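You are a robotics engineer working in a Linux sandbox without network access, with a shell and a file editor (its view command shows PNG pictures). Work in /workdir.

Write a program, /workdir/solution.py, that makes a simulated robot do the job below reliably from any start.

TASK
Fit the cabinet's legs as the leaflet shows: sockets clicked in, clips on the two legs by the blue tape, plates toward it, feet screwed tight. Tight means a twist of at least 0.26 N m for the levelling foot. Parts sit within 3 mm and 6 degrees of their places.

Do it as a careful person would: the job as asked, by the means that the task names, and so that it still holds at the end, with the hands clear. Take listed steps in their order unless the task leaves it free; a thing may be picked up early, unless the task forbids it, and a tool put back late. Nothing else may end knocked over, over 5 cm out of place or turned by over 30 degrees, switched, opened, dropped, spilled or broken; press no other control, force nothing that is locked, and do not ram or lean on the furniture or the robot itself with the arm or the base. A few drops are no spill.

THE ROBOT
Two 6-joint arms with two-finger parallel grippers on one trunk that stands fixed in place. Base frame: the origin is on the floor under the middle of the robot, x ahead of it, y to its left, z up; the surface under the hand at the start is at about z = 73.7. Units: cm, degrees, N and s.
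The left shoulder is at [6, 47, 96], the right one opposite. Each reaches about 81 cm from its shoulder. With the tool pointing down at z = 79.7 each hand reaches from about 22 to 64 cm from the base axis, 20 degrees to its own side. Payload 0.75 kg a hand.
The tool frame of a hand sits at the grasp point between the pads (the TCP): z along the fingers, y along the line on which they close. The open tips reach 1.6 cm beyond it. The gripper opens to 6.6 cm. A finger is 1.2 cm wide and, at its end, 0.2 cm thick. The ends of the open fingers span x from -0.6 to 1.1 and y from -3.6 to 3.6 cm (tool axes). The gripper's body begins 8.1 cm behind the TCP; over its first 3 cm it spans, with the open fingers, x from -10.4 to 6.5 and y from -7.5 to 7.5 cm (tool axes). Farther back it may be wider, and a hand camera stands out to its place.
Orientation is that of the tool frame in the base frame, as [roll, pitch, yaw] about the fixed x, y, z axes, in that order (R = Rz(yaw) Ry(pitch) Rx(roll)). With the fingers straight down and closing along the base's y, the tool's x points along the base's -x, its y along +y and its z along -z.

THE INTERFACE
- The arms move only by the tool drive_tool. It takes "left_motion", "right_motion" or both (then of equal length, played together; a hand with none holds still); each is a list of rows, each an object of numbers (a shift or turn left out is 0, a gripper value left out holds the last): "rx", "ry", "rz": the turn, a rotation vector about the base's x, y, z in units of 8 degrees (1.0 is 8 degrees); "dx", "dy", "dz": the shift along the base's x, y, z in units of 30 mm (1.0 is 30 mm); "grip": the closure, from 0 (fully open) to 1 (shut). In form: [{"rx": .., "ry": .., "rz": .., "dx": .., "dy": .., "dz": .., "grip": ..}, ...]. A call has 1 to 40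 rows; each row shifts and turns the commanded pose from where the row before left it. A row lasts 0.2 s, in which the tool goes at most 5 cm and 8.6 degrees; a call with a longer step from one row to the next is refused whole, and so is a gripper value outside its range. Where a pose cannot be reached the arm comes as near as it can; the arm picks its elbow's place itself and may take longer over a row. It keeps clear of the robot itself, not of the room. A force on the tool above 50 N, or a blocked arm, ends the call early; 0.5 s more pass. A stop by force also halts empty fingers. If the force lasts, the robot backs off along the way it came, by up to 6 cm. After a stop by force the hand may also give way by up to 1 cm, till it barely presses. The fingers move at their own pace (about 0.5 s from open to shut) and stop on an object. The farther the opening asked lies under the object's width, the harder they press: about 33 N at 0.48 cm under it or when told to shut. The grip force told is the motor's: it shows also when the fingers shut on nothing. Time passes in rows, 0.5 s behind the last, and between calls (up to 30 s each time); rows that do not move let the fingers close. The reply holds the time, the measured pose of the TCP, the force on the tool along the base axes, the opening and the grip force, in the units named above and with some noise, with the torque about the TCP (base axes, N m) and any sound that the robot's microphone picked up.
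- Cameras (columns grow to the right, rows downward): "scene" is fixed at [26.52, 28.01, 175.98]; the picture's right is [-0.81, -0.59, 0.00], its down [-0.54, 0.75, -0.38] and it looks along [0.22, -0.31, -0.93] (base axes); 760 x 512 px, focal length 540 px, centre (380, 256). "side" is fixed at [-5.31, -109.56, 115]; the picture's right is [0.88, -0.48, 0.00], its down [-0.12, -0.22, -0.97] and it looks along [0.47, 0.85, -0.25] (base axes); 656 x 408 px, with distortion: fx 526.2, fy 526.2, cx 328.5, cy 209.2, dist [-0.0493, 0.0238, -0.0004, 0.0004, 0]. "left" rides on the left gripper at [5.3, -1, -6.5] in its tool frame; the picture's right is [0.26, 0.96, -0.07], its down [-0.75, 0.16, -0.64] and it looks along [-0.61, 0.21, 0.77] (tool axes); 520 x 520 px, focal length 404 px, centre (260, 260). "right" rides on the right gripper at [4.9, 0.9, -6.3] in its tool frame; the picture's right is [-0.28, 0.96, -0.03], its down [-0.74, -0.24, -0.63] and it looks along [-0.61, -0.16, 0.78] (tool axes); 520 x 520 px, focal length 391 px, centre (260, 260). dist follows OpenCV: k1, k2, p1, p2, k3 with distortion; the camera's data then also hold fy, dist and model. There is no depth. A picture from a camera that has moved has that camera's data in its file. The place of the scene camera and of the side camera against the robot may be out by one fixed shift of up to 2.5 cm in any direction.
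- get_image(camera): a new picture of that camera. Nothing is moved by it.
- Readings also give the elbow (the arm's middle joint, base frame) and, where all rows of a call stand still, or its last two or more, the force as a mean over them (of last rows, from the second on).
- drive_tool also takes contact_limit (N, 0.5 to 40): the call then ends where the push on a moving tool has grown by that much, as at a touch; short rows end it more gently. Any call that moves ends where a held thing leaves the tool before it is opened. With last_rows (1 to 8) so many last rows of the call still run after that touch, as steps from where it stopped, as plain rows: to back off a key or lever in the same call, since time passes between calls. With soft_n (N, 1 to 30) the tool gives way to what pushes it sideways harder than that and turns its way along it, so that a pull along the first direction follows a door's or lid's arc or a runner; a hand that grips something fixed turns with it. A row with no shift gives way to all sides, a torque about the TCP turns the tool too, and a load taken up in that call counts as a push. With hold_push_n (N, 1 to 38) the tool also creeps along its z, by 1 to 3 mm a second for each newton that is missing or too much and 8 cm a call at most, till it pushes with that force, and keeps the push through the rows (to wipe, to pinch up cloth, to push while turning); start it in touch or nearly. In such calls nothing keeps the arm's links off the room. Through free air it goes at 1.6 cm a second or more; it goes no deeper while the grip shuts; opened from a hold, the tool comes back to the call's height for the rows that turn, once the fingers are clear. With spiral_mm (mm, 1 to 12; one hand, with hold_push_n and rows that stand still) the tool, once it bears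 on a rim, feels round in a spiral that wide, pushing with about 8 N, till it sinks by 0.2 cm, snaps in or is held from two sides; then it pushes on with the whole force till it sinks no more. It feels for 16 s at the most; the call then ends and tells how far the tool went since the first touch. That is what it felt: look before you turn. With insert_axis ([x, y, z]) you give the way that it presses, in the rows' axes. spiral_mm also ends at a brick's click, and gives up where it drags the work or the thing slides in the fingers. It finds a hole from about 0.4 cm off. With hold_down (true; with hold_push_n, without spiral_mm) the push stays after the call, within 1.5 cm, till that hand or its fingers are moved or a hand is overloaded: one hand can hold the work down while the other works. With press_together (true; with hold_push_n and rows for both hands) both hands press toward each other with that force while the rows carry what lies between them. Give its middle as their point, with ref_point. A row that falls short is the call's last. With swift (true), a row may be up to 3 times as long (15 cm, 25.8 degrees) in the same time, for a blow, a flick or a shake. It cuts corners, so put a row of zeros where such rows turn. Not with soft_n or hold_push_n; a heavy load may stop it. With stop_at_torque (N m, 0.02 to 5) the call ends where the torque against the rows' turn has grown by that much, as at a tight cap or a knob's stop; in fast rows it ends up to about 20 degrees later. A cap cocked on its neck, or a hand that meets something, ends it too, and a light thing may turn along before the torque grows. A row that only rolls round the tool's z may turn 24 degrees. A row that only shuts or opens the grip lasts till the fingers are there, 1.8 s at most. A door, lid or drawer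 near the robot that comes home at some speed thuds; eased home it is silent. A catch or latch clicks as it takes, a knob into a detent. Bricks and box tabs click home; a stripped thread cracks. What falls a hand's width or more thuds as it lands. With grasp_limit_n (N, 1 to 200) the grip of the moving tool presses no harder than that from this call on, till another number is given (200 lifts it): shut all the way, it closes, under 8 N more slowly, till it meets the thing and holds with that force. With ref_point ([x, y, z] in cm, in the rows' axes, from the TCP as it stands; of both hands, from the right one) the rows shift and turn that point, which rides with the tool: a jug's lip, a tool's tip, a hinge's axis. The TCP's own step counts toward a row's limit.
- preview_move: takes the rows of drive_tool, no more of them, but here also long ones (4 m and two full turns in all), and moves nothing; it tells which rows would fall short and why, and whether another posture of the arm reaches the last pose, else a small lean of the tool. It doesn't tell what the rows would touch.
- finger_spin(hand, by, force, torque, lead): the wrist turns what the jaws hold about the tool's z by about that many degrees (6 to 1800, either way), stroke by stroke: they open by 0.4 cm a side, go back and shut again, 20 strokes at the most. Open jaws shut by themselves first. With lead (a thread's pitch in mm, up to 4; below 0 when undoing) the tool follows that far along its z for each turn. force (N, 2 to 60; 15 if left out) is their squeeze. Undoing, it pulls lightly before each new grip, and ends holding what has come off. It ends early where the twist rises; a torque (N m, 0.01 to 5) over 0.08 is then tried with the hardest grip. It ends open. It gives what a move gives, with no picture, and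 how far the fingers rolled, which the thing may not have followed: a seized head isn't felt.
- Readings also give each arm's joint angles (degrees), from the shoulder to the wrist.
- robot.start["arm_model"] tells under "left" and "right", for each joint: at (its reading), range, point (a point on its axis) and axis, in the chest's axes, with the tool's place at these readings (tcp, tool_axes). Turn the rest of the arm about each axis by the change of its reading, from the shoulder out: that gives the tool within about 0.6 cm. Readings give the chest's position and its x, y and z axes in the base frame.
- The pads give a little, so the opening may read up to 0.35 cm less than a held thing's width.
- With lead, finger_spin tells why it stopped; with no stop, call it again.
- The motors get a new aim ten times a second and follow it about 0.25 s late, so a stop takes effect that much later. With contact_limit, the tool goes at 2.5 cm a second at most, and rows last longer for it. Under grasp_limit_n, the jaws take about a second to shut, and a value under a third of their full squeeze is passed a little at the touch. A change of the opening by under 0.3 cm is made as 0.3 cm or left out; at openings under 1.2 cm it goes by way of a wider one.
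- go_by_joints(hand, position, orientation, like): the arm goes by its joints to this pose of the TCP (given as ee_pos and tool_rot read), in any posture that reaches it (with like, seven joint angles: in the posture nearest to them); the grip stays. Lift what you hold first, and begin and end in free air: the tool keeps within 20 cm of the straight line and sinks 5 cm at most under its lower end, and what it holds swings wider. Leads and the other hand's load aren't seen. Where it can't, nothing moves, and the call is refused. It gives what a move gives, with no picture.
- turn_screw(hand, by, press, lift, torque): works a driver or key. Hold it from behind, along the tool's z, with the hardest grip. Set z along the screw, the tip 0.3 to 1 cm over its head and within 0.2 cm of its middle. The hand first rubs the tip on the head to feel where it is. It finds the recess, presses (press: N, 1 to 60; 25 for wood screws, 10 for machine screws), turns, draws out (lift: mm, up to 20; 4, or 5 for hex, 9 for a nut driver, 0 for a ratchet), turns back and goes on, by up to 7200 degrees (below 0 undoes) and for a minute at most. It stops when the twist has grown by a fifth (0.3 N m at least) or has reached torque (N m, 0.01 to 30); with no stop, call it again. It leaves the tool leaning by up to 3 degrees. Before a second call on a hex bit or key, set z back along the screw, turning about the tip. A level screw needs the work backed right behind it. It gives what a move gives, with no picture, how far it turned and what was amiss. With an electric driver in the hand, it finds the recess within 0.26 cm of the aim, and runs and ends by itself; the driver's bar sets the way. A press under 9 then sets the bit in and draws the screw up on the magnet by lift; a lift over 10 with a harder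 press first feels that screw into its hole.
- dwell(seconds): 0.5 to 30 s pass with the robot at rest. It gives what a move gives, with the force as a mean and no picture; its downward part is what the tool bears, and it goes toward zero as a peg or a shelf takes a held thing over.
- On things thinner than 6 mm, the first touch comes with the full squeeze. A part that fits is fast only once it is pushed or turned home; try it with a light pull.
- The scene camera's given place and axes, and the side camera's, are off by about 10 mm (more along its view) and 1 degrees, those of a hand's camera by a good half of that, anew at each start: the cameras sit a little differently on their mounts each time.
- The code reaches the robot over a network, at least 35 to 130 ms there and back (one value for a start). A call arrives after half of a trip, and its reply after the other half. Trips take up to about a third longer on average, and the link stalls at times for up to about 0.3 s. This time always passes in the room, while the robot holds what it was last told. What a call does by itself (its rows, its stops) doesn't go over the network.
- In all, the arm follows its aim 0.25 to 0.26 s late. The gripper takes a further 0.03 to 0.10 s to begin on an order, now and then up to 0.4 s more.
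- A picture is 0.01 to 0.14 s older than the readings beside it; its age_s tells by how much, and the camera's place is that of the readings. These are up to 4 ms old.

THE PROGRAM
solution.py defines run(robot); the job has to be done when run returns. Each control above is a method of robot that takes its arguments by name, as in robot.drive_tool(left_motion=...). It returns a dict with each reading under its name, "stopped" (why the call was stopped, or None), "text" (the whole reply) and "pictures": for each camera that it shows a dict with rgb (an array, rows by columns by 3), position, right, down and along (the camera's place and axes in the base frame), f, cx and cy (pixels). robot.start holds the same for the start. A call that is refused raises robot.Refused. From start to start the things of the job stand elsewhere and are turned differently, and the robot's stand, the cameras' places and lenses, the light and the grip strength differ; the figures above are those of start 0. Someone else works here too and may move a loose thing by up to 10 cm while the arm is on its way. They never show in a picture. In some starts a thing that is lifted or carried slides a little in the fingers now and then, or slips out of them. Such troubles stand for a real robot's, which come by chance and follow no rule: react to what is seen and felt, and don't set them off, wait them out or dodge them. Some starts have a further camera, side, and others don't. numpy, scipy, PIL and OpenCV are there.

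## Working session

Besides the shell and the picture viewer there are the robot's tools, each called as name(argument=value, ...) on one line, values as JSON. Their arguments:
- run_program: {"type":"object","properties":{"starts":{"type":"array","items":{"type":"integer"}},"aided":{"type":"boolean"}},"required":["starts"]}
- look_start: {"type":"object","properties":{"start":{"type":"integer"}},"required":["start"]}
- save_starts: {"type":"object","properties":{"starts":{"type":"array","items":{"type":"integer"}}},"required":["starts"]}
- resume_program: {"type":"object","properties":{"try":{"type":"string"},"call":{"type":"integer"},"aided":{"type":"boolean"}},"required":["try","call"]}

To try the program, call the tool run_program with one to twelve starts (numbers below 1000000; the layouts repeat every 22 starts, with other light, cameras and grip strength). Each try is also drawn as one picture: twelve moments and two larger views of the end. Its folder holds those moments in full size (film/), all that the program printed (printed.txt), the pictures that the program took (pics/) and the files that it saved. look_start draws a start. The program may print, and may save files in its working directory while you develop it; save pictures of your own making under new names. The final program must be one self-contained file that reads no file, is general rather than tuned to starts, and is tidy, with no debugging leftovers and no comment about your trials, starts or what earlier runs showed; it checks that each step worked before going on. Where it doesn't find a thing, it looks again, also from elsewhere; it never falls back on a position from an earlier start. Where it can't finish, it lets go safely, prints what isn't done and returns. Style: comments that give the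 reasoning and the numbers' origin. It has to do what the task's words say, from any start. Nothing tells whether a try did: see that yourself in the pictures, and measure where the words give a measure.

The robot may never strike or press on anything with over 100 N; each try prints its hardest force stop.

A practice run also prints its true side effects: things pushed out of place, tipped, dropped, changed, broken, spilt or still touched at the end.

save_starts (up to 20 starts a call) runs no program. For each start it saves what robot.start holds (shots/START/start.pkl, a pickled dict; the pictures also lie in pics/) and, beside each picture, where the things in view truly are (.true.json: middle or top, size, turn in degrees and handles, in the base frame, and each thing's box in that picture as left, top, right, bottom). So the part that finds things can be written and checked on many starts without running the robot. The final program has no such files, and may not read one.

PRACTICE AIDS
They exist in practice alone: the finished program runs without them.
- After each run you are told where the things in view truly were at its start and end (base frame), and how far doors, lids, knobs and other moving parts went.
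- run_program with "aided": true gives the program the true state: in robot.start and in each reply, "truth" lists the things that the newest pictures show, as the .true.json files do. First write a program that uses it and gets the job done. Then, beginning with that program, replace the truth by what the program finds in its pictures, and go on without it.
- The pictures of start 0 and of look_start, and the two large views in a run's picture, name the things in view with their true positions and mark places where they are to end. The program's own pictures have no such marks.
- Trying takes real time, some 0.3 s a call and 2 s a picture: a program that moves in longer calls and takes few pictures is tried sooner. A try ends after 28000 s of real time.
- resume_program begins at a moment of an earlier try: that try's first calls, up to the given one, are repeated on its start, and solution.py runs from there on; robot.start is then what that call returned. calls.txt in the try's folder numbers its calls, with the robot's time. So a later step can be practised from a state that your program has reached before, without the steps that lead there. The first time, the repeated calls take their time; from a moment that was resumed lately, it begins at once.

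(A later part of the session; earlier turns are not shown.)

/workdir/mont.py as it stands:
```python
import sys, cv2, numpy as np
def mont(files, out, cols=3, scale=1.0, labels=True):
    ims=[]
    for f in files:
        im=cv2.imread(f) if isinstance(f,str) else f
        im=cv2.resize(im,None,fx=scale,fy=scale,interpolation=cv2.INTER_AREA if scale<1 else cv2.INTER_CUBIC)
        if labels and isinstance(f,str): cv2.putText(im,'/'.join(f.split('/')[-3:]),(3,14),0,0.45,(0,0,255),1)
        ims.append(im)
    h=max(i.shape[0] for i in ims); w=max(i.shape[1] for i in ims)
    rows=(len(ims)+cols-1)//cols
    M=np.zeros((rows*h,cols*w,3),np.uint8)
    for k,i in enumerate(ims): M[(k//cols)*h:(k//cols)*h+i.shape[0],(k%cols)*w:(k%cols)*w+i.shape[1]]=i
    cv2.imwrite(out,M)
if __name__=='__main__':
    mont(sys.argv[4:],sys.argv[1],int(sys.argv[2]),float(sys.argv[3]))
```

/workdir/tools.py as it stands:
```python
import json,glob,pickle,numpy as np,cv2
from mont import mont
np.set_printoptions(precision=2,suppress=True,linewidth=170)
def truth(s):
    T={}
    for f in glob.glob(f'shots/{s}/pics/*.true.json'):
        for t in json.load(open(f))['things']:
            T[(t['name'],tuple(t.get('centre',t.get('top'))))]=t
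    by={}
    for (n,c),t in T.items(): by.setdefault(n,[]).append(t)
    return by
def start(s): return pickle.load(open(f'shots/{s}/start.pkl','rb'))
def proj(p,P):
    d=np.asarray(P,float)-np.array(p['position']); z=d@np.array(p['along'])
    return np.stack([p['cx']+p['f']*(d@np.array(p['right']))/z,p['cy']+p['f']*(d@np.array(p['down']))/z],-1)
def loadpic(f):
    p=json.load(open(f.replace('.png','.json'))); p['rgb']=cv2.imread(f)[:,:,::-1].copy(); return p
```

View /workdir/v/a.png

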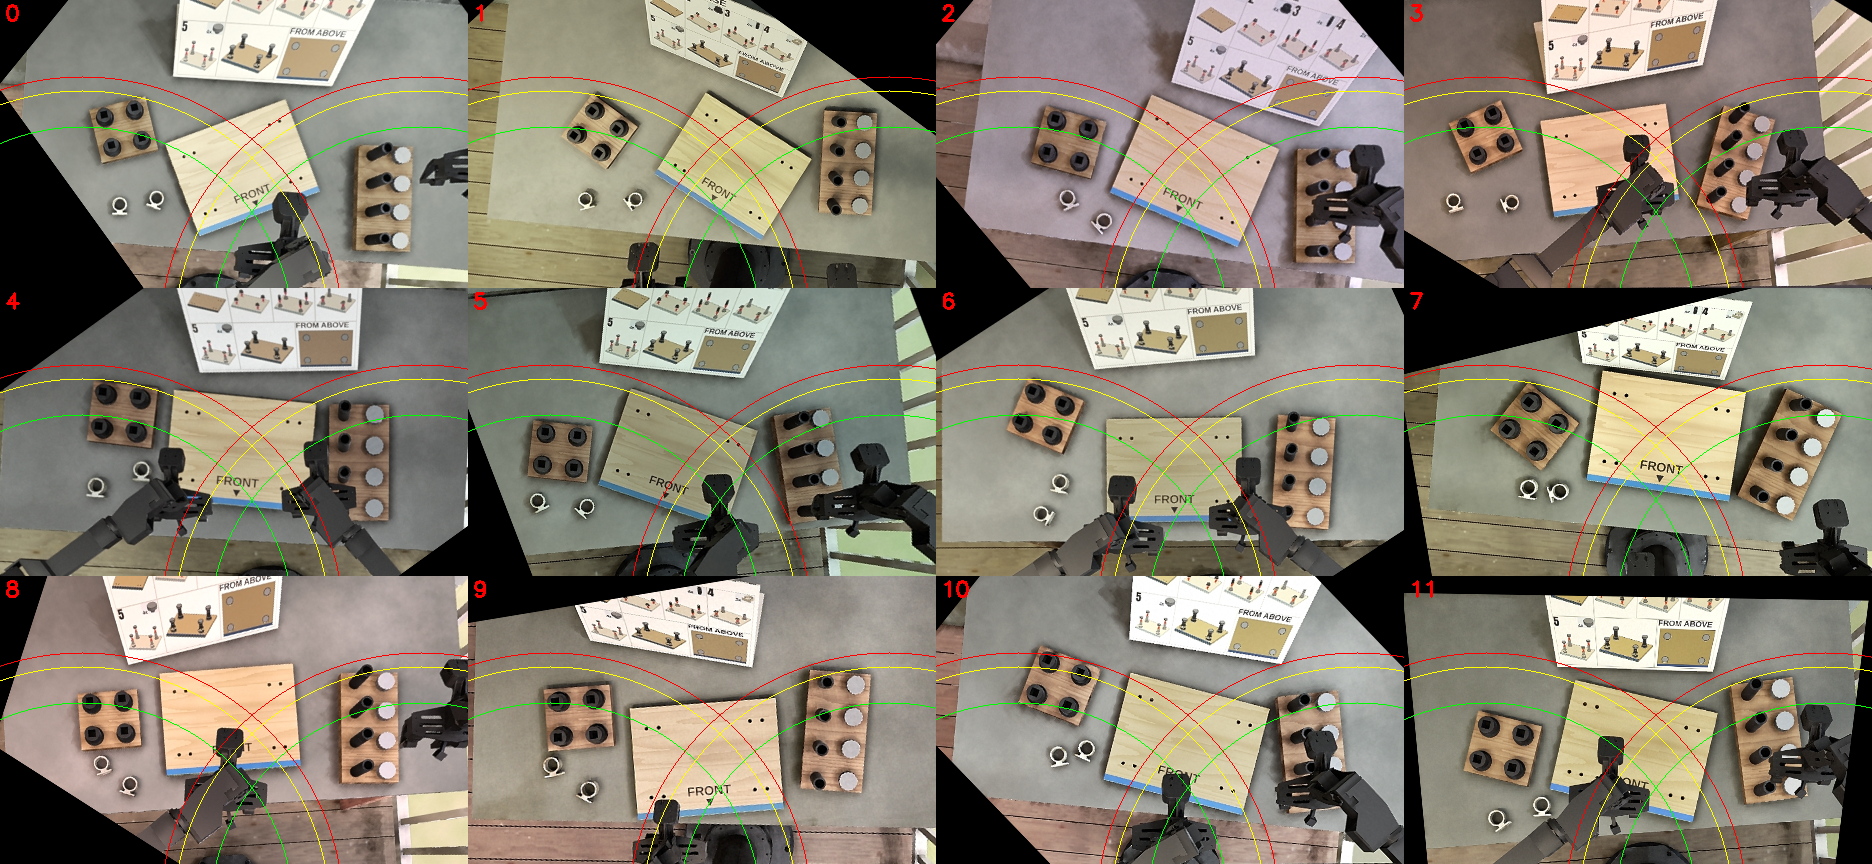

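View /workdir/v/b.png

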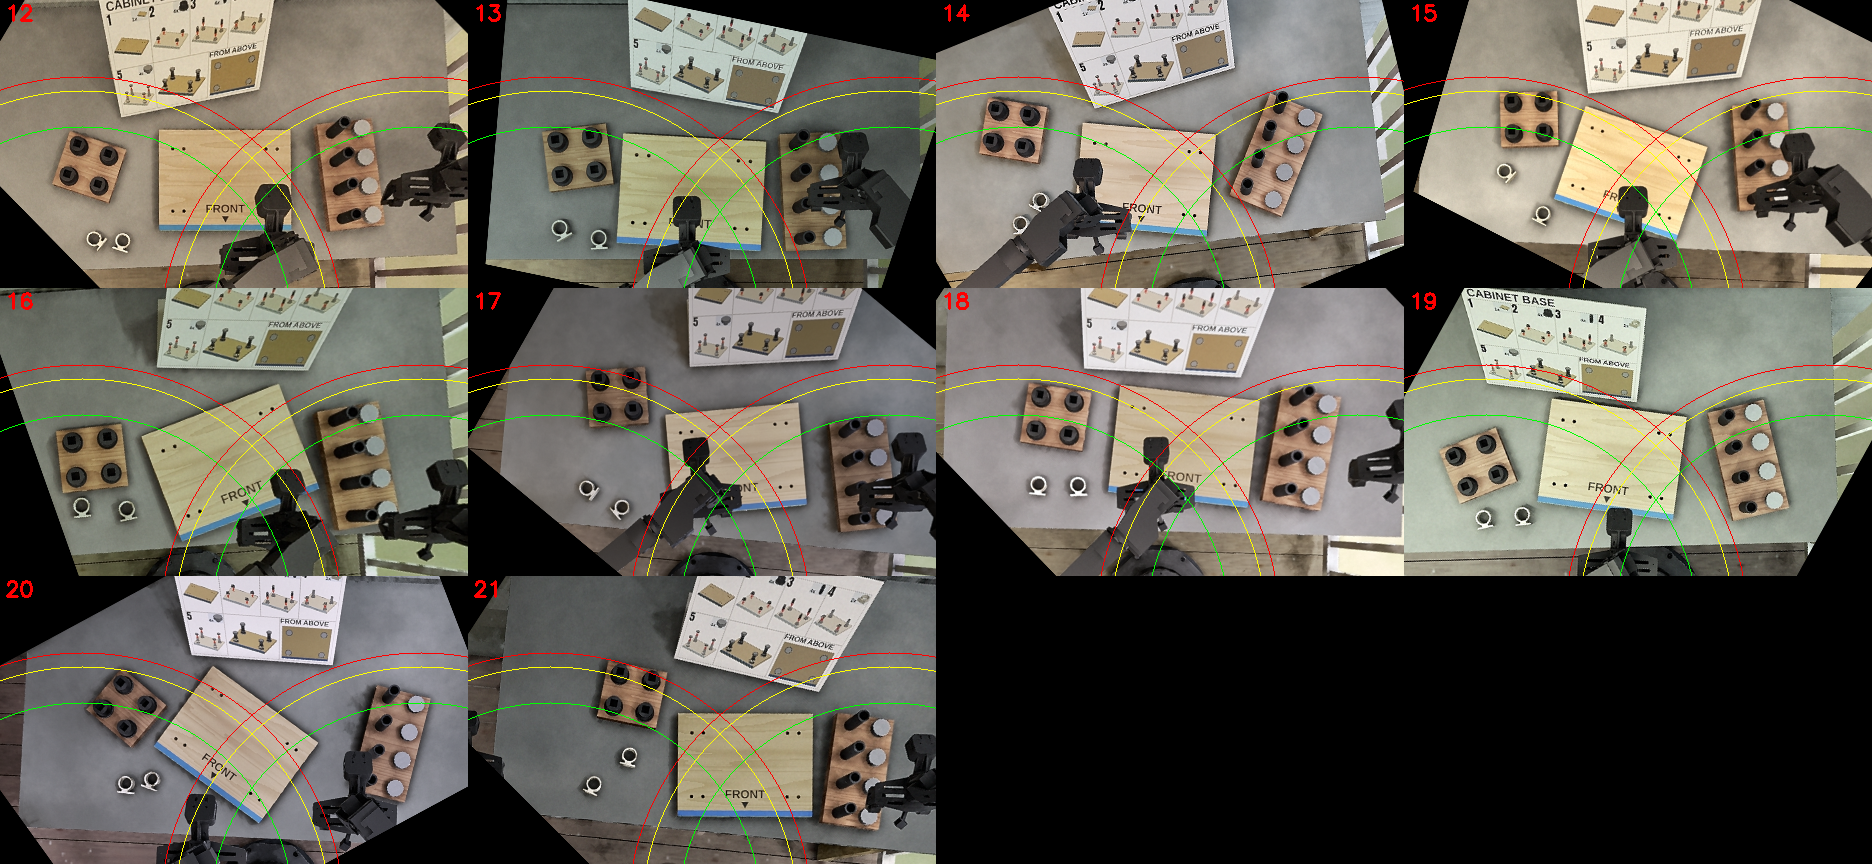

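```bash
cd /workdir
cat > base1.py <<'E'
import time, pickle
import numpy as np, cv2
from scipy.spatial.transform import Rotation as Rot
np.set_printoptions(precision=2, suppress=True, linewidth=160)
DOWN = np.diag([-1., 1., -1.])
def rot(v): return cv2.Rodrigues(np.radians(np.asarray(v, float)))[0]
def rotvec(R): return np.degrees(Rot.from_matrix(R).as_rotvec())
def Rz(a): return rot([0,0,a])
def Ry(a): return rot([0,a,0])
def Rx(a): return rot([a,0,0])
def frame(p=(0,0,0), R=np.eye(3)):
    T=np.eye(4); T[:3,:3]=R; T[:3,3]=p; return T
def lean(az, tilt): return Rz(az) @ Ry(-tilt) @ DOWN
J6=[0,1,3,4,5,6]
class Kin:
    def __init__(s, start, h):
        m=start['arm_model'][h]; c=np.round(start['chest position'])
        s.at=np.array(m['at'])[J6]; s.range=np.array(m['range'])[J6]
        s.point=np.array(m['point'])[J6]+c; a=np.array(m['axis'])[J6]; s.axis=a/np.linalg.norm(a,axis=1)[:,None]
        s.T0=frame(np.array(m['tcp'])+c, Rot.from_matrix(np.array(m['tool_axes']).T).as_matrix())
    def fk(s,q,jac=False):
        R=np.eye(3); t=np.zeros(3); A=[];P=[]
        for i in range(6):
            A.append(R@s.axis[i]); P.append(R@s.point[i]+t)
            r=rot(s.axis[i]*(q[i]-s.at[i])); t=t+R@(s.point[i]-r@s.point[i]); R=R@r
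        T=frame(t,R)@s.T0
        if not jac: return T
        A=np.array(A);P=np.array(P)
        return T,np.vstack([np.radians(np.cross(A,T[:3,3]-P)).T,A.T]),A,P
    def ik(s,T,q):
        q=np.array(q,float)
        for i in range(60):
            Tq,J,_,_=s.fk(q,True); e=np.r_[T[:3,3]-Tq[:3,3],rotvec(T[:3,:3]@Tq[:3,:3].T)]
            if np.abs(e).max()<1e-4: return q
            d=np.linalg.solve(J.T@J+1e-6*np.eye(6),J.T@e); q+=d*min(1,15/np.abs(d).max()); q[2]=max(q[2],13)
        return None
class B:
    def __init__(s, robot):
        s.r = robot; s.last = robot.start; s.n = 0; s.log=[]
        s.kin={h:Kin(robot.start,h) for h in ('left','right')} if 'arm_model' in robot.start else None
        s.cmd={h:s.pose(h) for h in ('left','right')}
    def pose(s, h):
        return frame(s.last[h+'_ee_pos'], Rot.from_euler('xyz', s.last[h+'_tool_rot'], degrees=True).as_matrix())
    def q(s,h): return np.array(s.last[h+'_joint angles'])[J6]
    def show(s, h, tag=''):
        l = s.last
        extra=[x for x in l['text'].split('\n') if not x.startswith(('left','right','chest','t:'))]
        print(tag, 't', l['t'], h[0], l[h+'_ee_pos'], l[h+'_tool_rot'], 'F', l[h+'_force'], 'T', l[h+'_torque'], 'gap', l[h+'_finger_gap'], l[h+'_grasp_force'], l['stopped'], extra)
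    def rec(s,h):
        s.log.append(dict(h=h,cmd=s.cmd[h].copy(),r={k:v for k,v in s.last.items() if k not in('pictures','text')}))
    def step(s, h, d=(0,0,0), rv=(0,0,0), grip=None, n=None, tail=0, **kw):
        d = np.array(d, float); rv = np.array(rv, float)
        if n is None: n = int(max(1, np.ceil(np.linalg.norm(d)/3.), np.ceil(np.linalg.norm(rv)/7.)))
        row = dict(dx=d[0]/3/n, dy=d[1]/3/n, dz=d[2]/3/n, rx=rv[0]/8/n, ry=rv[1]/8/n, rz=rv[2]/8/n)
        row = {k: float(v) for k, v in row.items()}
        if grip is not None: row['grip'] = grip
        s.last = s.r.drive_tool(**{h+'_motion': [dict(row) for _ in range(n)] + [dict(dx=0.) for _ in range(tail)]}, **kw)
        c=s.cmd[h]; s.cmd[h]=frame(c[:3,3]+d, rot(rv)@c[:3,:3]); s.rec(h)
        return s.last
    def go(s, h, p, R=None, **kw):
        c=s.cmd[h]; R=c[:3,:3] if R is None else R
        s.step(h, np.array(p, float)-c[:3,3], rotvec(R@c[:3,:3].T), **kw)
    def pic(s, c, name=None):
        r = s.r.get_image(camera=c)
        s.n += 1
        d=dict(r['pictures'][c]); d['truth']=r.get('truth'); d['r']={k:v for k,v in s.last.items() if k not in('pictures','text')}; d['cmd']=dict(s.cmd); d['cam']=c
        pickle.dump(d, open('p_%03d_%s_%s.pkl' % (s.n, c, name or ''), 'wb'))
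        return d
    def save(s): pickle.dump(s.log,open('log.pkl','wb'))
def reach(h,p,R):
    return np.linalg.norm(np.array(p)-20*R[:,2]-[6,47 if h=='left' else -47,96])
E
cat base1.py > solution.py; cat >> solution.py <<'E'
def run(robot):
    b = B(robot)
    pan=[t for t in robot.start['truth'] if 'panel' in t['name']][0]
    c=np.array(pan['centre'])
    rng=np.random.default_rng(1)
    b.go('right',[35,-45,100],DOWN)
    for h,sg in (('left',1),('right',-1)):
        k=0
        while k<26:
            az=-sg*rng.uniform(-10,85); tilt=rng.uniform(-15,40); R=lean(az,tilt)@Rx(rng.uniform(-8,8))
            z=rng.uniform(88,104)
            view=R@np.array([-0.45,0,0.89]); cam=c+[rng.uniform(-3,3),rng.uniform(-3,3),0]+view*(z+6-c[2])/view[2]
            p=cam-R@np.array([5,0,-6.5])
            if not 30<reach(h,p,R)<59.5 or p[0]<26 or p[2]<86: continue
            k+=1
            b.go(h,p,R,tail=2); b.pic(h)
            if k%3==0:
                d=rng.normal(size=3)*1.5; rv=rng.normal(size=3)*3
                if reach(h,p+d,rot(rv)@R)<60:
                    b.step(h,d,rv); b.go(h,p,R,tail=2); b.pic(h)
        b.go(h,[35,45*sg,100],DOWN)
    b.pic('scene'); b.pic('side')
    b.save()
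E
```

```text
(no output)
```

run_program(starts=[6,12], aided=true)

```text
start 6: the program ran to its end; ended at 167 s after 157 calls; force stops 0; side effects: none; picture: runs/004_start6/film.png
truly, at the start (base frame, cm): cabinet floor panel middle [50.7, 6.6, 74.8], turned -89.0 degrees; cabinet leg middle [38.3, -23.8, 78.8], turned 87.0 degrees; kick board clip middle [38.3, 42.6, 74.8], turned -29.0 degrees; cabinet leg middle [46.3, -24.3, 78.8], turned 1.0 degrees; kick board clip middle [46.9, 37.9, 74.8], turned -101.0 degrees; cabinet leg middle [54.3, -24.8, 78.8], turned -98.0 degrees; cabinet leg middle [62.4, -25.3, 78.8], turned 172.0 degrees; leg socket middle [63.1, 47.8, 76.4], turned -112.0 degrees; levelling foot middle [37.8, -31.7, 75.9], turned 57.0 degrees; leg socket middle [59.8, 39.7, 76.4], turned -112.0 degrees; levelling foot middle [45.8, -32.2, 75.9], turned 96.0 degrees; leg socket middle [71.2, 44.4, 76.4], turned -112.0 degrees; levelling foot middle [53.9, -32.7, 75.9], turned 51.0 degrees; leg socket middle [67.8, 36.4, 76.4], turned -112.0 degrees; levelling foot middle [61.9, -33.2, 75.9], turned -23.0 degrees; leg block middle [50.1, -28.6, 75.0], turned -93.0 degrees
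truly, at the end (base frame, cm): cabinet floor panel middle [50.7, 6.6, 74.8], turned -89.0 degrees; cabinet leg middle [38.3, -23.8, 78.8], turned 87.0 degrees; kick board clip middle [38.3, 42.6, 74.8], turned -29.0 degrees; cabinet leg middle [46.3, -24.3, 78.8], turned 1.0 degrees; kick board clip middle [46.9, 37.9, 74.8], turned -101.0 degrees; cabinet leg middle [54.3, -24.8, 78.8], turned -98.0 degrees; cabinet leg middle [62.4, -25.3, 78.8], turned 172.0 degrees; leg socket middle [63.1, 47.8, 76.4], turned -112.0 degrees; levelling foot middle [37.8, -31.7, 75.9], turned 57.0 degrees; leg socket middle [59.8, 39.7, 76.4], turned -112.0 degrees; levelling foot middle [45.8, -32.2, 75.9], turned 96.0 degrees; leg socket middle [71.2, 44.4, 76.4], turned -112.0 degrees; levelling foot middle [53.9, -32.7, 75.9], turned 51.0 degrees; leg socket middle [67.8, 36.4, 76.4], turned -112.0 degrees; levelling foot middle [61.9, -33.2, 75.9], turned -23.0 degrees; leg block middle [50.1, -28.6, 75.0], turned -93.0 degrees

start 12: the program ran to its end; ended at 164 s after 151 calls; force stops 0; side effects: none; picture: runs/004_start12/film.png
truly, at the start (base frame, cm): cabinet floor panel middle [51.4, 6.5, 74.0], turned -91.0 degrees; cabinet leg middle [40.2, -25.4, 78.0], turned 96.0 degrees; kick board clip middle [35.5, 42.4, 74.0], turned -36.0 degrees; cabinet leg middle [48.1, -24.5, 78.0], turned 96.0 degrees; kick board clip middle [34.7, 35.0, 74.0], turned -109.0 degrees; cabinet leg middle [56.0, -23.7, 78.0], turned 3.0 degrees; cabinet leg middle [63.8, -22.9, 78.0], turned 96.0 degrees; leg socket middle [52.8, 49.2, 75.6], turned -109.0 degrees; levelling foot middle [41.0, -33.2, 75.2], turned -88.0 degrees; leg socket middle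 [50.0, 41.1, 75.6], turned -109.0 degrees; levelling foot middle [48.9, -32.3, 75.2], turned -85.0 degrees; leg socket middle [60.9, 46.4, 75.6], turned -109.0 degrees; levelling foot middle [56.8, -31.5, 75.2], turned -169.0 degrees; leg socket middle [58.1, 38.3, 75.6], turned -109.0 degrees; levelling foot middle [64.7, -30.7, 75.2], turned 170.0 degrees; leg block middle [52.4, -28.1, 74.2], turned -84.0 degrees
truly, at the end (base frame, cm): cabinet floor panel middle [51.4, 6.5, 74.0], turned -91.0 degrees; cabinet leg middle [40.2, -25.4, 78.0], turned 96.0 degrees; kick board clip middle [35.5, 42.4, 74.0], turned -36.0 degrees; cabinet leg middle [48.1, -24.5, 78.0], turned 96.0 degrees; kick board clip middle [34.7, 35.0, 74.0], turned -109.0 degrees; cabinet leg middle [56.0, -23.7, 78.0], turned 3.0 degrees; cabinet leg middle [63.8, -22.9, 78.0], turned 96.0 degrees; leg socket middle [52.8, 49.2, 75.6], turned -109.0 degrees; levelling foot middle [41.0, -33.2, 75.2], turned -88.0 degrees; leg socket middle [50.0, 41.1, 75.6], turned -109.0 degrees; levelling foot middle [48.9, -32.3, 75.2], turned -85.0 degrees; leg socket middle [60.9, 46.4, 75.6], turned -109.0 degrees; levelling foot middle [56.8, -31.5, 75.2], turned -169.0 degrees; leg socket middle [58.1, 38.3, 75.6], turned -109.0 degrees; levelling foot middle [64.7, -30.7, 75.2], turned 170.0 degrees; socket block middle [55.5, 43.7, 74.0], turned -109.0 degrees
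```

```bash
cd /workdir; python3 mont.py v/a.png 6 0.55 $(ls runs/004_start6/pics/*_left.png | head -12)  $(ls runs/004_start6/pics/*_right.png | head -12)
python3 - <<'E'
from tools import *
# panel geometry from scene pictures
ims=[]
for s,f in ((7,'shots/7/pics/000_scene.png'),):
    p=loadpic(f); pan=truth(s)['cabinet floor panel'][0]; sc=pan['size'][0]/38; a=np.radians(pan['yaw']); u=np.array([np.cos(a),np.sin(a),0]); v=np.array([-u[1],u[0],0])
    k=20
    V,U=np.meshgrid(np.arange(20,-20,-1/k),np.arange(-25,25,1/k),indexing='ij')
    P=np.array(pan['centre'])+[0,0,.9]+U[...,None]*u*sc+V[...,None]*v*sc
    uv=proj(p,P).astype(np.float32); im=cv2.remap(p['rgb'][:,:,::-1],uv[...,0],uv[...,1],cv2.INTER_CUBIC); cv2.imwrite('v/b.png',im)
E
```

```text
(no output)
```

View /workdir/v/a.png

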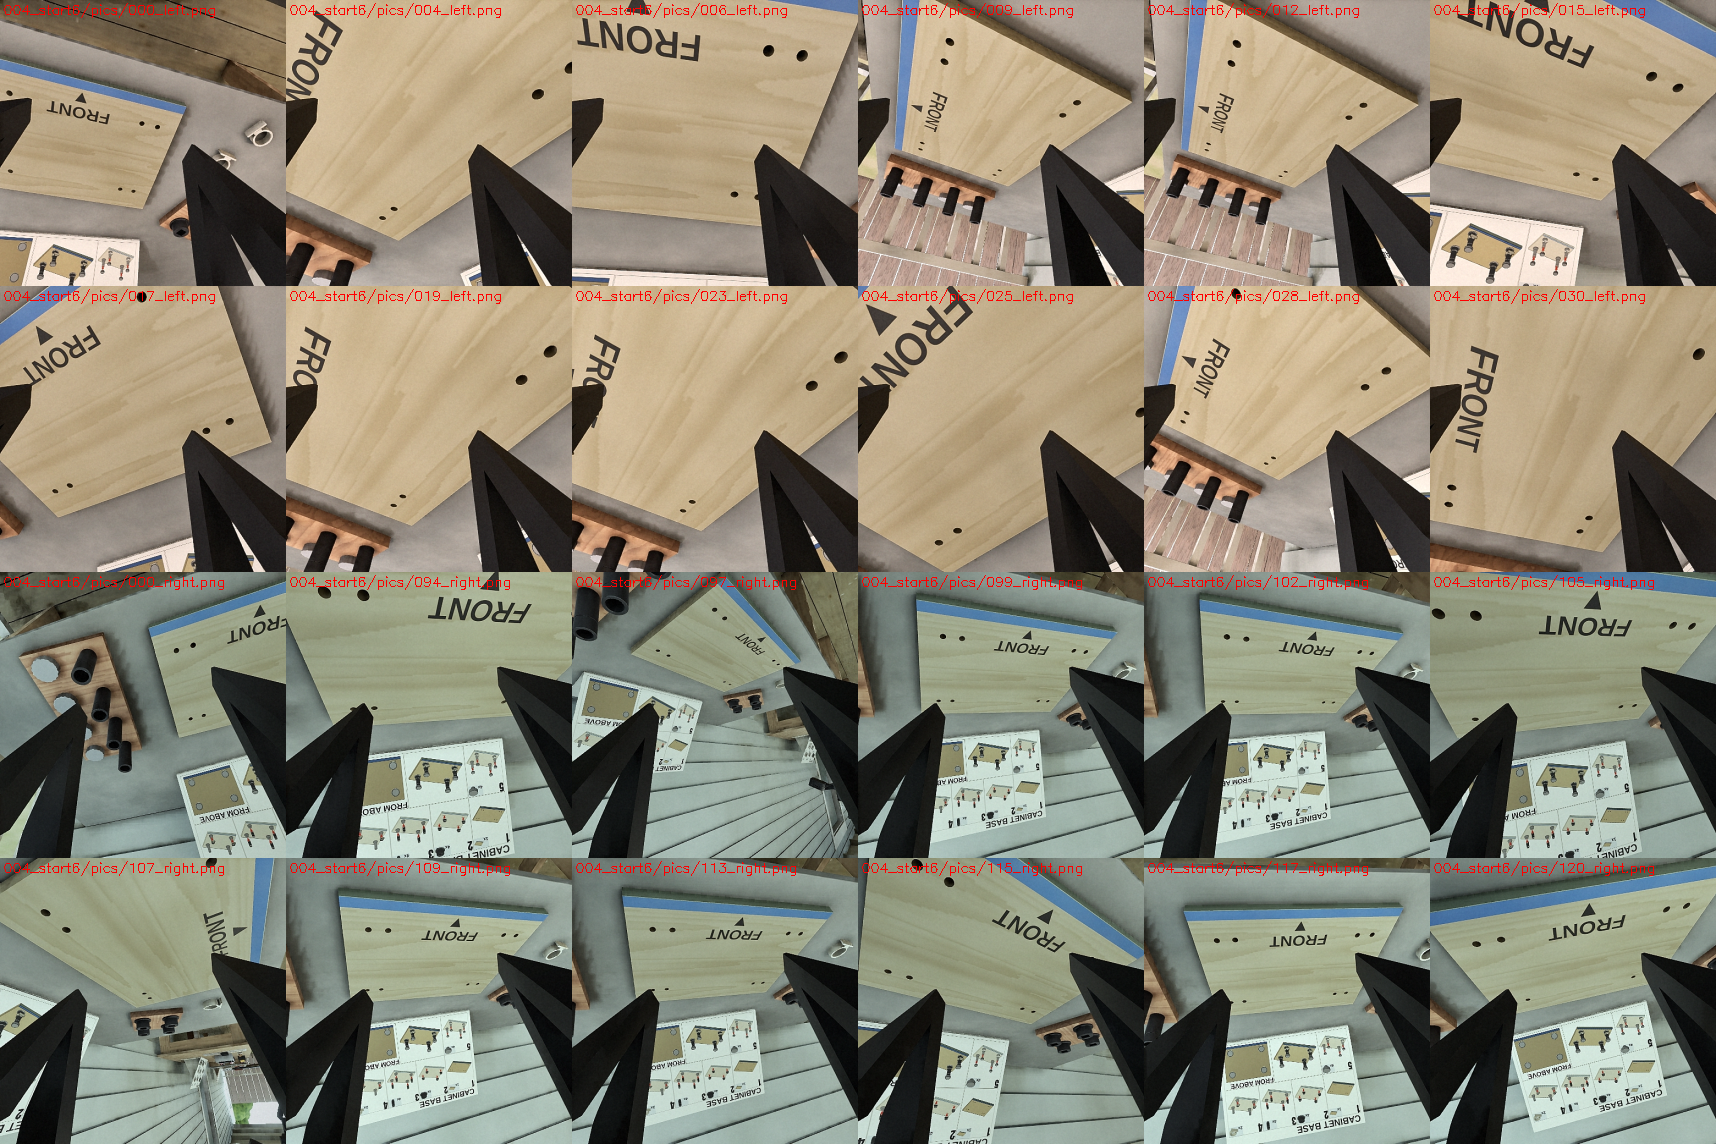

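View /workdir/v/b.png

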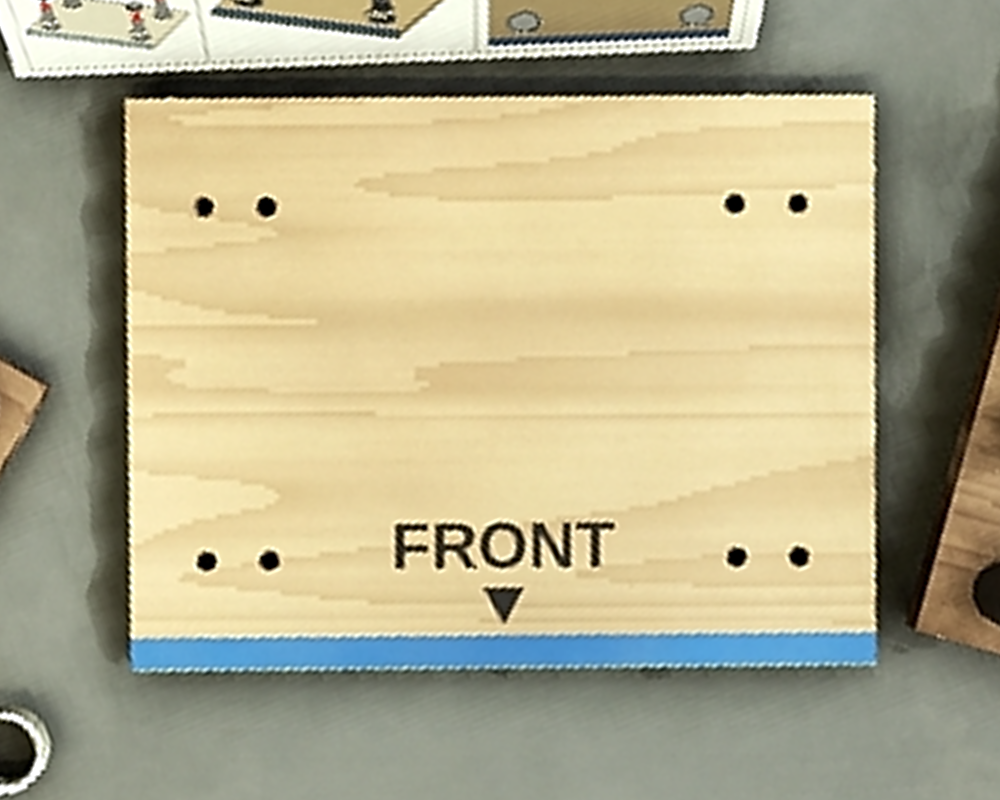

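```bash
cd /workdir; cat > calstudy.py <<'E'
from tools import *
from base1 import *
import sys
from scipy.ndimage import map_coordinates
def camT(p): return frame(p['position'], Rot.from_matrix(np.array([p['right'],p['down'],p['along']]).T).as_matrix())
def pj(T,p,P):
    d=(P-T[:3,3])@T[:3,:3]; return d[:,:2]/np.maximum(d[:,2:],.1)*p['f']+[p['cx']-.5,p['cy']-.5]
def panel_model():
    P=[];N=[];Tn=[];K=[]
    def line(a,b,n,k,step=.5):
        a=np.array(a,float);b=np.array(b,float);m=int(np.linalg.norm(b-a)/step)
        for t in (np.arange(m)+.5)/m: P.append(a+(b-a)*t);N.append(n);Tn.append((b-a)/np.linalg.norm(b-a));K.append(k)
    line([-19,14.5,0],[19,14.5,0],[0,-1,0],0); line([-19,-12.5,0],[-19,14.5,0],[1,0,0],0); line([19,-12.5,0],[19,14.5,0],[-1,0,0],0); line([-19,-12.7,0],[19,-12.7,0],[0,1,0],1)
    for x in(-15.1,-11.9,11.9,15.1):
        for y in(-9,9):
            for a in np.arange(12)*np.pi/6:
                n=np.array([np.cos(a),np.sin(a),0]);P.append([x,y,0]+.5*n);N.append(n);Tn.append([-n[1],n[0],0]);K.append(2)
    return np.array(P),np.array(N,float),np.array(Tn),np.array(K)
def fit(p,pan,sc,mask):
    P,N,Tn,K=panel_model(); R=Rz(pan['yaw']); P=P*sc@R.T+[*pan['centre'][:2],pan['centre'][2]+.9*sc]; N=N@R.T; Tn=Tn@R.T
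    T=camT(p); im=p['rgb'].astype(np.float32); g=im[...,0]*1.5-im[...,2]*.5
    def geo(T):
        u=pj(T,p,P); t=pj(T,p,P+.01*Tn)-u; n=np.c_[-t[:,1],t[:,0]]; n/=np.linalg.norm(n,axis=1)[:,None]; n*=np.sign((n*(pj(T,p,P+.01*N)-u)).sum(1))[:,None]; return u,n
    gb=cv2.GaussianBlur(g,(0,0),3); gx=cv2.Sobel(gb,-1,1,0)/8*(~mask); gy=cv2.Sobel(gb,-1,0,1)/8*(~mask)
    best=(-1,None)
    for a in np.arange(-7,7.1,.6):
      for b in np.arange(-7,7.1,.6):
        for c in (-4,-2,0,2,4):
            Tt=T@frame((0,0,0),rot([a,b,c])); u,n=geo(Tt) if (a,b,c)==(-7,-7,-4) or c==-4 else (pj(Tt,p,P),n)
            ok=(u>0).all(1)&(u<519).all(1); i=np.round(u[ok]).astype(int)
            s=np.clip(gx[i[:,1],i[:,0]]*n[ok,0]+gy[i[:,1],i[:,0]]*n[ok,1],0,5).sum()
            if s>best[0]:best=(s,Tt)
    T=best[1]; gs=cv2.GaussianBlur(g,(0,0),.8)
    for W in (16,12,8,6,4,3,3):
        u,n=geo(T); o=np.arange(-W,W+.1,.5); U=u[:,None]+o[None,:,None]*n[:,None]
        pr=map_coordinates(gs,[U[...,1],U[...,0]],order=1); m=map_coordinates(mask.astype(np.uint8),[U[...,1],U[...,0]],order=0,cval=1).any(1)
        d=pr[:,2:]-pr[:,:-2]; k=np.clip(d.argmax(1),1,d.shape[1]-2); r=np.arange(len(k)); a,b,c=d[r,k-1],d[r,k],d[r,k+1]
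        off=o[k+1]+.5*np.clip(.5*(a-c)/np.minimum(a-2*b+c,-1e-6),-1,1); ok=~m&(b>6); tgt=u+off[:,None]*n
        for it in range(6):
            res=((pj(T,p,P)-tgt)*n).sum(1)[ok]; J=[]
            for e in np.eye(6)*1e-3: J.append((((pj(T@frame(e[:3],rot(e[3:])),p,P)-tgt)*n).sum(1)[ok]-res)/1e-3)
            J=np.array(J).T; w=1/(1+(res/(W/5))**2); H=J.T@(J*w[:,None]); e=-np.linalg.solve(H+np.eye(6)*W,J.T@(w*res)); T=T@frame(e[:3],rot(e[3:]))
    return T,H,res,K[ok],(~m).sum(),u
if __name__=='__main__':
  for run in sys.argv[1:]:
    out=[]
    for h in('left','right'):
        ps=[pickle.load(open(f,'rb')) for f in sorted(glob.glob(f'{run}/p_*_{h}_.pkl'))]
        mx=np.percentile([p['rgb'].max(2) for p in ps],80,axis=0); mask=cv2.dilate((mx<80).astype(np.uint8),np.ones((9,9)))>0
        s=int(run.split('start')[1]); pan=truth(s%22)['cabinet floor panel'][0]; sc=(pan['size'][0]+pan['size'][1])/67
        for p in ps:
            T,H,res,K,nv,u=fit(p,pan,sc,mask); D=T@np.linalg.inv(camT(p)); sd=np.sqrt(np.diag(np.linalg.inv(H+1e-3*np.eye(6))))
            print(h[0],'n',len(res),nv,'med %.2f'%np.median(abs(res)),np.array([np.median(res[K==k]) if (K==k).any() else 0 for k in range(3)]),'dp',T[:3,3]-p['position'],'dr',rotvec(D[:3,:3]),'sd %.2f %.2f'%(sd[:3].max(),sd[3:].max()),np.round(np.array(p['r'][h+'_joint angles'])[J6]))
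            q=dict(p); q.pop('rgb'); out.append(dict(p=q,h=h,T=T,H=H,med=np.median(abs(res)),frac=(abs(res)<1).sum()/nv))
    pickle.dump(out,open(run+'/cal.pkl','wb'))
E
time python3 calstudy.py runs/004_start6 | cut -c1-170; python3 calstudy.py runs/004_start12 >/dev/null
```

```text
l n 126 126 med 0.07 [-0.    0.   -0.03] dp [0.63 0.63 0.37] dr [ 0.39  1.1  -1.37] sd 0.10 0.16 [ 35.  39.  65.   6.  72. -35.]
l n 134 134 med 0.23 [-0.04  0.23  0.12] dp [0.26 0.98 0.18] dr [ 0.26  0.8  -1.56] sd 0.11 0.20 [41. 35. 67.  4. 77. 31.]
l n 333 333 med 0.20 [-0.04  0.14  0.09] dp [ 0.65  0.32 -0.09] dr [-0.55  0.55 -1.62] sd 0.05 0.06 [ 10.  12. 101.  28.  65. -84.]
l n 335 335 med 0.20 [-0.05  0.14  0.08] dp [ 0.65  0.29 -0.12] dr [-0.57  0.49 -1.61] sd 0.05 0.06 [  9.  12. 101.  28.  65. -83.]
l n 153 153 med 0.15 [-0.02  0.08  0.13] dp [0.33 0.85 0.23] dr [ 1.13  1.04 -0.89] sd 0.10 0.16 [ 54.  32.  75. -14.  67.  64.]
l n 209 211 med 0.32 [-0.03  0.55  0.08] dp [0.56 1.08 0.06] dr [-0.27  0.91 -1.71] sd 0.12 0.20 [ 35.  34.  61.   6.  88. -11.]
l n 139 139 med 0.08 [ 0.01  0.   -0.04] dp [0.63 0.6  0.33] dr [ 0.23  1.05 -1.43] sd 0.08 0.14 [ 32.  37.  68.   8.  72. -46.]
l n 138 138 med 0.09 [ 0.01  0.   -0.16] dp [0.61 0.59 0.32] dr [ 0.27  1.14 -1.44] sd 0.08 0.13 [ 32.  37.  69.   8.  72. -46.]
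l n 91 94 med 0.07 [ 0.    0.   -0.07] dp [0.63 0.68 0.52] dr [ 0.45  1.3  -1.26] sd 0.14 0.23 [ 44.  54.  39.  -1.  92. -12.]
l n 246 246 med 0.22 [-0.    0.46  0.18] dp [ 0.79  0.65 -0.08] dr [-0.42  0.8  -1.77] sd 0.05 0.08 [ 21.  20.  87.  21.  68. -59.]
l n 136 137 med 0.09 [ 0.01  0.   -0.04] dp [0.72 0.51 0.43] dr [ 0.53  1.28 -1.21] sd 0.09 0.14 [ 40.  41.  61.  -2.  78. -44.]
l n 131 131 med 0.08 [ 0.    0.   -0.06] dp [0.7  0.5  0.42] dr [ 0.51  1.3  -1.19] sd 0.08 0.14 [ 40.  43.  60.  -2.  78. -45.]
l n 356 356 med 0.14 [0.   0.11 0.14] dp [ 0.6   0.14 -0.23] dr [-0.85  0.32 -1.71] sd 0.08 0.08 [-11.  19.  75.  28.  95. -94.]
l n 252 252 med 0.23 [-0.05  0.17  0.09] dp [0.85 0.87 0.38] dr [ 0.68  1.31 -1.24] sd 0.09 0.12 [46.  9. 98. -4. 61. -8.]
l n 323 323 med 0.26 [-0.07  0.26  0.18] dp [ 0.8   0.69 -0.02] dr [-0.08  1.21 -1.44] sd 0.07 0.09 [ 29.  14.  81.   5.  80. -53.]
l n 319 319 med 0.27 [-0.07  0.3   0.11] dp [0.83 0.68 0.  ] dr [-0.09  1.15 -1.46] sd 0.07 0.09 [ 29.  14.  80.   5.  81. -54.]
l n 277 277 med 0.14 [-0.01  0.1   0.13] dp [0.66 0.74 0.07] dr [ 0.33  1.03 -1.46] sd 0.08 0.11 [ 30.  -6. 122.  12.  44. -27.]
l n 223 223 med 0.23 [-0.03  0.49  0.12] dp [0.76 0.53 0.81] dr [ 1.27  1.8  -0.62] sd 0.10 0.15 [ 55.  21.  80. -13.  72.  32.]
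l n 311 311 med 0.24 [-0.05  0.24  0.13] dp [0.91 0.88 0.2 ] dr [ 0.36  1.32 -1.39] sd 0.09 0.11 [ 41.   3.  93.  -0.  75. -20.]
l n 311 311 med 0.20 [-0.03  0.22  0.15] dp [0.92 0.87 0.17] dr [ 0.36  1.33 -1.43] sd 0.09 0.11 [ 41.   3.  93.   0.  75. -20.]
l n 255 255 med 0.16 [-0.03  0.06  0.18] dp [0.6  0.81 0.37] dr [ 1.27  1.08 -0.89] sd 0.11 0.13 [ 63.   5.  93. -14.  74.  55.]
l n 322 322 med 0.18 [-0.02  0.18  0.1 ] dp [0.83 0.82 0.11] dr [ 0.38  1.14 -1.48] sd 0.09 0.10 [ 35.  -9. 109.   6.  63. -26.]
l n 237 237 med 0.23 [-0.01  0.54  0.1 ] dp [ 0.77  0.67 -0.1 ] dr [-0.43  0.89 -1.74] sd 0.07 0.10 [ 23.  30.  65.  16.  83. -60.]
l n 236 236 med 0.29 [-0.02  0.46  0.13] dp [ 0.77  0.65 -0.09] dr [-0.42  0.84 -1.69] sd 0.07 0.09 [ 23.  30.  65.  16.  83. -61.]
l n 126 126 med 0.11 [-0.01  0.   -0.07] dp [0.25 0.79 0.51] dr [ 0.34  1.2  -1.39] sd 0.13 0.22 [40. 48. 38.  4. 98. 34.]
l n 349 349 med 0.15 [-0.01  0.14  0.2 ] dp [ 0.75  0.48 -0.21] dr [-0.49  0.73 -1.74] sd 0.09 0.09 [  8.  -7. 103.  23.  80. -62.]
l n 223 223 med 0.22 [-0.03  0.06  0.12] dp [0.68 0.83 0.47] dr [ 0.46  1.49 -1.35] sd 0.10 0.16 [ 41.  12. 100.   6.  58.   8.]
l n 224 224 med 0.19 [-0.02  0.07  0.19] dp [0.7  0.81 0.47] dr [ 0.5   1.49 -1.35] sd 0.10 0.15 [41. 13. 99.  6. 58.  9.]
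l n 216 216 med 0.27 [-0.03  0.09  0.34] dp [0.82 0.8  0.6 ] dr [ 0.34  1.76 -1.41] sd 0.13 0.20 [40. 20. 86.  6. 70. 11.]
l n 213 215 med 0.30 [-0.05  0.92  0.04] dp [0.86 1.09 0.49] dr [ 0.    1.66 -1.6 ] sd 0.11 0.17 [ 47.  46.  41.  -5. 102.  -3.]
l n 140 140 med 0.16 [ 0.03  0.36 -0.02] dp [1.   0.68 0.2 ] dr [-0.06  1.34 -1.8 ] sd 0.08 0.14 [ 37.  45.  53.   7.  83. -44.]
l n 141 141 med 0.15 [0.05 0.46 0.08] dp [0.99 0.63 0.19] dr [-0.06  1.3  -1.79] sd 0.08 0.14 [ 37.  45.  54.   7.  83. -44.]
l n 217 217 med 0.23 [-0.04  0.76  0.04] dp [0.95 1.09 0.18] dr [-0.2   1.47 -1.66] sd 0.09 0.13 [ 40.  36.  48.  -2.  97. -27.]
l n 248 248 med 0.16 [-0.01  0.06  0.18] dp [0.76 0.88 0.43] dr [ 0.65  1.43 -1.25] sd 0.12 0.15 [ 45.   3. 104.  -1.  60.   8.]
r n 137 137 med 0.13 [-0.02  0.   -0.18] dp [-1.43  0.04  0.42] dr [ 3.46  0.25 -0.09] sd 0.06 0.10 [ 55.  34.  73. -10.  57.  34.]
r n 347 347 med 0.12 [-0.02  0.1   0.09] dp [-0.3  -0.48  0.02] dr [ 3.06 -1.45 -1.  ] sd 0.11 0.09 [ 31. -25. 127.  17.  51. -44.]
r n 312 312 med 0.19 [-0.03  0.07  0.21] dp [-1.17 -0.12  0.51] dr [3.52 0.97 0.15] sd 0.10 0.11 [63.  6. 96. -9. 61. 34.]
r n 310 310 med 0.21 [-0.03  0.07  0.17] dp [-1.18 -0.11  0.54] dr [3.49 1.01 0.17] sd 0.10 0.11 [64.  7. 95. -9. 61. 34.]
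r n 237 238 med 0.25 [-0.05  0.09  0.16] dp [-1.15 -0.04  0.58] dr [ 3.51  0.57 -0.19] sd 0.06 0.08 [57. 33. 73. -6. 56. 32.]
r n 219 220 med 0.20 [-0.02  0.14  0.05] dp [-0.3  -0.73 -0.02] dr [ 2.89 -1.53 -1.47] sd 0.06 0.11 [ 34.  29.  83.  20.  52. -58.]
r n 306 306 med 0.16 [-0.01  0.06  0.16] dp [-1.29 -0.07  0.48] dr [3.42 1.1  0.16] sd 0.10 0.11 [ 66.   4. 104. -14.  52.  42.]
r n 306 306 med 0.18 [-0.    0.06  0.22] dp [-1.29 -0.04  0.53] dr [3.42 1.14 0.15] sd 0.10 0.11 [ 66.   4. 103. -14.  52.  42.]
r n 248 248 med 0.14 [-0.04  0.05  0.09] dp [-0.9  -0.28  0.45] dr [ 3.51  0.56 -0.18] sd 0.08 0.12 [56. 28. 78. -7. 60.  8.]
r n 294 294 med 0.17 [-0.02  0.1   0.16] dp [-1.26 -0.07  0.66] dr [3.53 1.25 0.57] sd 0.13 0.14 [67. 22. 69. -9. 80. 48.]
r n 269 269 med 0.16 [-0.03  0.06  0.25] dp [-1.53  0.22  0.51] dr [3.19 1.58 0.37] sd 0.09 0.12 [ 69.  26.  84. -24.  54.  66.]
r n 264 264 med 0.15 [-0.03  0.07  0.16] dp [-1.54  0.25  0.51] dr [3.16 1.6  0.33] sd 0.09 0.12 [ 69.  26.  85. -24.  54.  66.]
r n 298 298 med 0.21 [-0.02  0.07  0.25] dp [-1.09 -0.18  0.61] dr [3.64 0.96 0.39] sd 0.11 0.12 [62. 22. 69. -6. 80. 34.]
r n 284 284 med 0.30 [-0.03  0.16  0.08] dp [-0.95 -0.29  0.47] dr [3.6  0.53 0.26] sd 0.06 0.09 [55. 41. 47. -3. 85. 15.]
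r n 236 236 med 0.22 [-0.04  0.08  0.18] dp [-1.36  0.08  0.55] dr [3.3  1.22 0.53] sd 0.08 0.10 [ 65.  46.  48. -15.  75.  46.]
r n 239 239 med 0.21 [-0.01  0.08  0.19] dp [-1.35  0.1   0.58] dr [3.31 1.24 0.53] sd 0.08 0.10 [ 66.  46.  48. -15.  76.  47.]
r n 307 307 med 0.18 [-0.04  0.14  0.09] dp [-0.65 -0.4   0.18] dr [ 3.48 -0.4  -0.48] sd 0.09 0.10 [ 46.   7.  98.   3.  54. -13.]
r n 259 259 med 0.17 [-0.02  0.04  0.18] dp [-1.33  0.17  0.57] dr [3.4  1.09 0.08] sd 0.09 0.12 [ 64.  24.  84. -14.  57.  50.]
r n 216 217 med 0.25 [-0.03  0.11  0.18] dp [-0.99 -0.27  0.4 ] dr [ 3.62  0.39 -0.  ] sd 0.07 0.10 [55. 38. 60. -3. 68. 16.]
r n 211 213 med 0.25 [-0.04  0.13  0.09] dp [-0.99 -0.26  0.41] dr [ 3.61  0.37 -0.02] sd 0.07 0.10 [55. 38. 60. -3. 68. 16.]
r n 321 321 med 0.13 [-0.03  0.1   0.12] dp [-0.58 -0.42  0.1 ] dr [ 3.21 -0.86 -1.03] sd 0.07 0.08 [ 43.  -2. 119.   6.  33. -19.]
r n 356 356 med 0.12 [-0.01  0.09  0.17] dp [-0.6  -0.34  0.19] dr [ 3.23 -0.83 -0.87] sd 0.10 0.09 [ 40. -25. 130.  13.  46. -17.]
r n 354 354 med 0.13 [-0.01  0.07  0.09] dp [-0.82 -0.25  0.28] dr [ 3.43 -0.11 -0.59] sd 0.09 0.08 [ 52. -19. 129.   4.  41.   3.]
r n 356 356 med 0.13 [-0.    0.07  0.12] dp [-0.8  -0.26  0.31] dr [ 3.42 -0.06 -0.61] sd 0.09 0.08 [ 52. -18. 127.   3.  41.   4.]
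r n 293 293 med 0.20 [-0.01  0.15  0.1 ] dp [-0.27 -0.68 -0.09] dr [ 2.58 -1.73 -1.72] sd 0.06 0.08 [ 26.  16.  94.  27.  57. -56.]
r n 333 333 med 0.16 [-0.01  0.12  0.13] dp [-0.8  -0.42  0.24] dr [ 3.64 -0.01 -0.08] sd 0.10 0.11 [50.  4. 93.  1. 65.  2.]
r n 326 326 med 0.20 [-0.04  0.08  0.13] dp [-1.22 -0.08  0.46] dr [3.41 0.94 0.02] sd 0.07 0.08 [ 62.  18.  92. -14.  49.  36.]
r n 325 325 med 0.18 [-0.03  0.06  0.13] dp [-1.23 -0.09  0.46] dr [3.41 0.97 0.02] sd 0.07 0.08 [ 63.  18.  92. -14.  49.  37.]
r n 211 212 med 0.26 [-0.07  0.2   0.04] dp [-0.59 -0.65  0.2 ] dr [ 3.75 -0.13 -0.05] sd 0.11 0.16 [ 45.  45.  44.   5.  89. -15.]
r n 349 349 med 0.11 [-0.01  0.07  0.07] dp [-0.05 -0.81 -0.28] dr [ 1.75 -2.52 -1.81] sd 0.09 0.08 [  1.  -5. 109.  34.  71. -82.]
r n 276 276 med 0.19 [-0.03  0.14  0.08] dp [-0.38 -0.58  0.07] dr [ 2.85 -1.21 -1.6 ] sd 0.06 0.09 [ 37.  20.  94.  23.  48. -36.]
r n 256 267 med 0.15 [-0.03 -0.01  0.27] dp [-0.58  0.09  0.07] dr [ 2.49 -1.54 -1.74] sd 0.07 0.09 [ 37.  21.  93.  23.  47. -35.]
r n 338 338 med 0.13 [-0.02  0.09  0.2 ] dp [-0.52 -0.43  0.12] dr [ 3.1  -1.16 -1.13] sd 0.09 0.10 [ 35.  -7. 114.  17.  51. -24.]
r n 348 356 med 0.11 [ 0.    0.06 -0.  ] dp [ 0.12 -1.1  -0.52] dr [-0.29 -3.11 -1.73] sd 0.17 0.11 [ -42.  -13.  112.   35.   99. -117.]
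real	0m15.804s
user	0m15.816s
sys	0m0.135s
```

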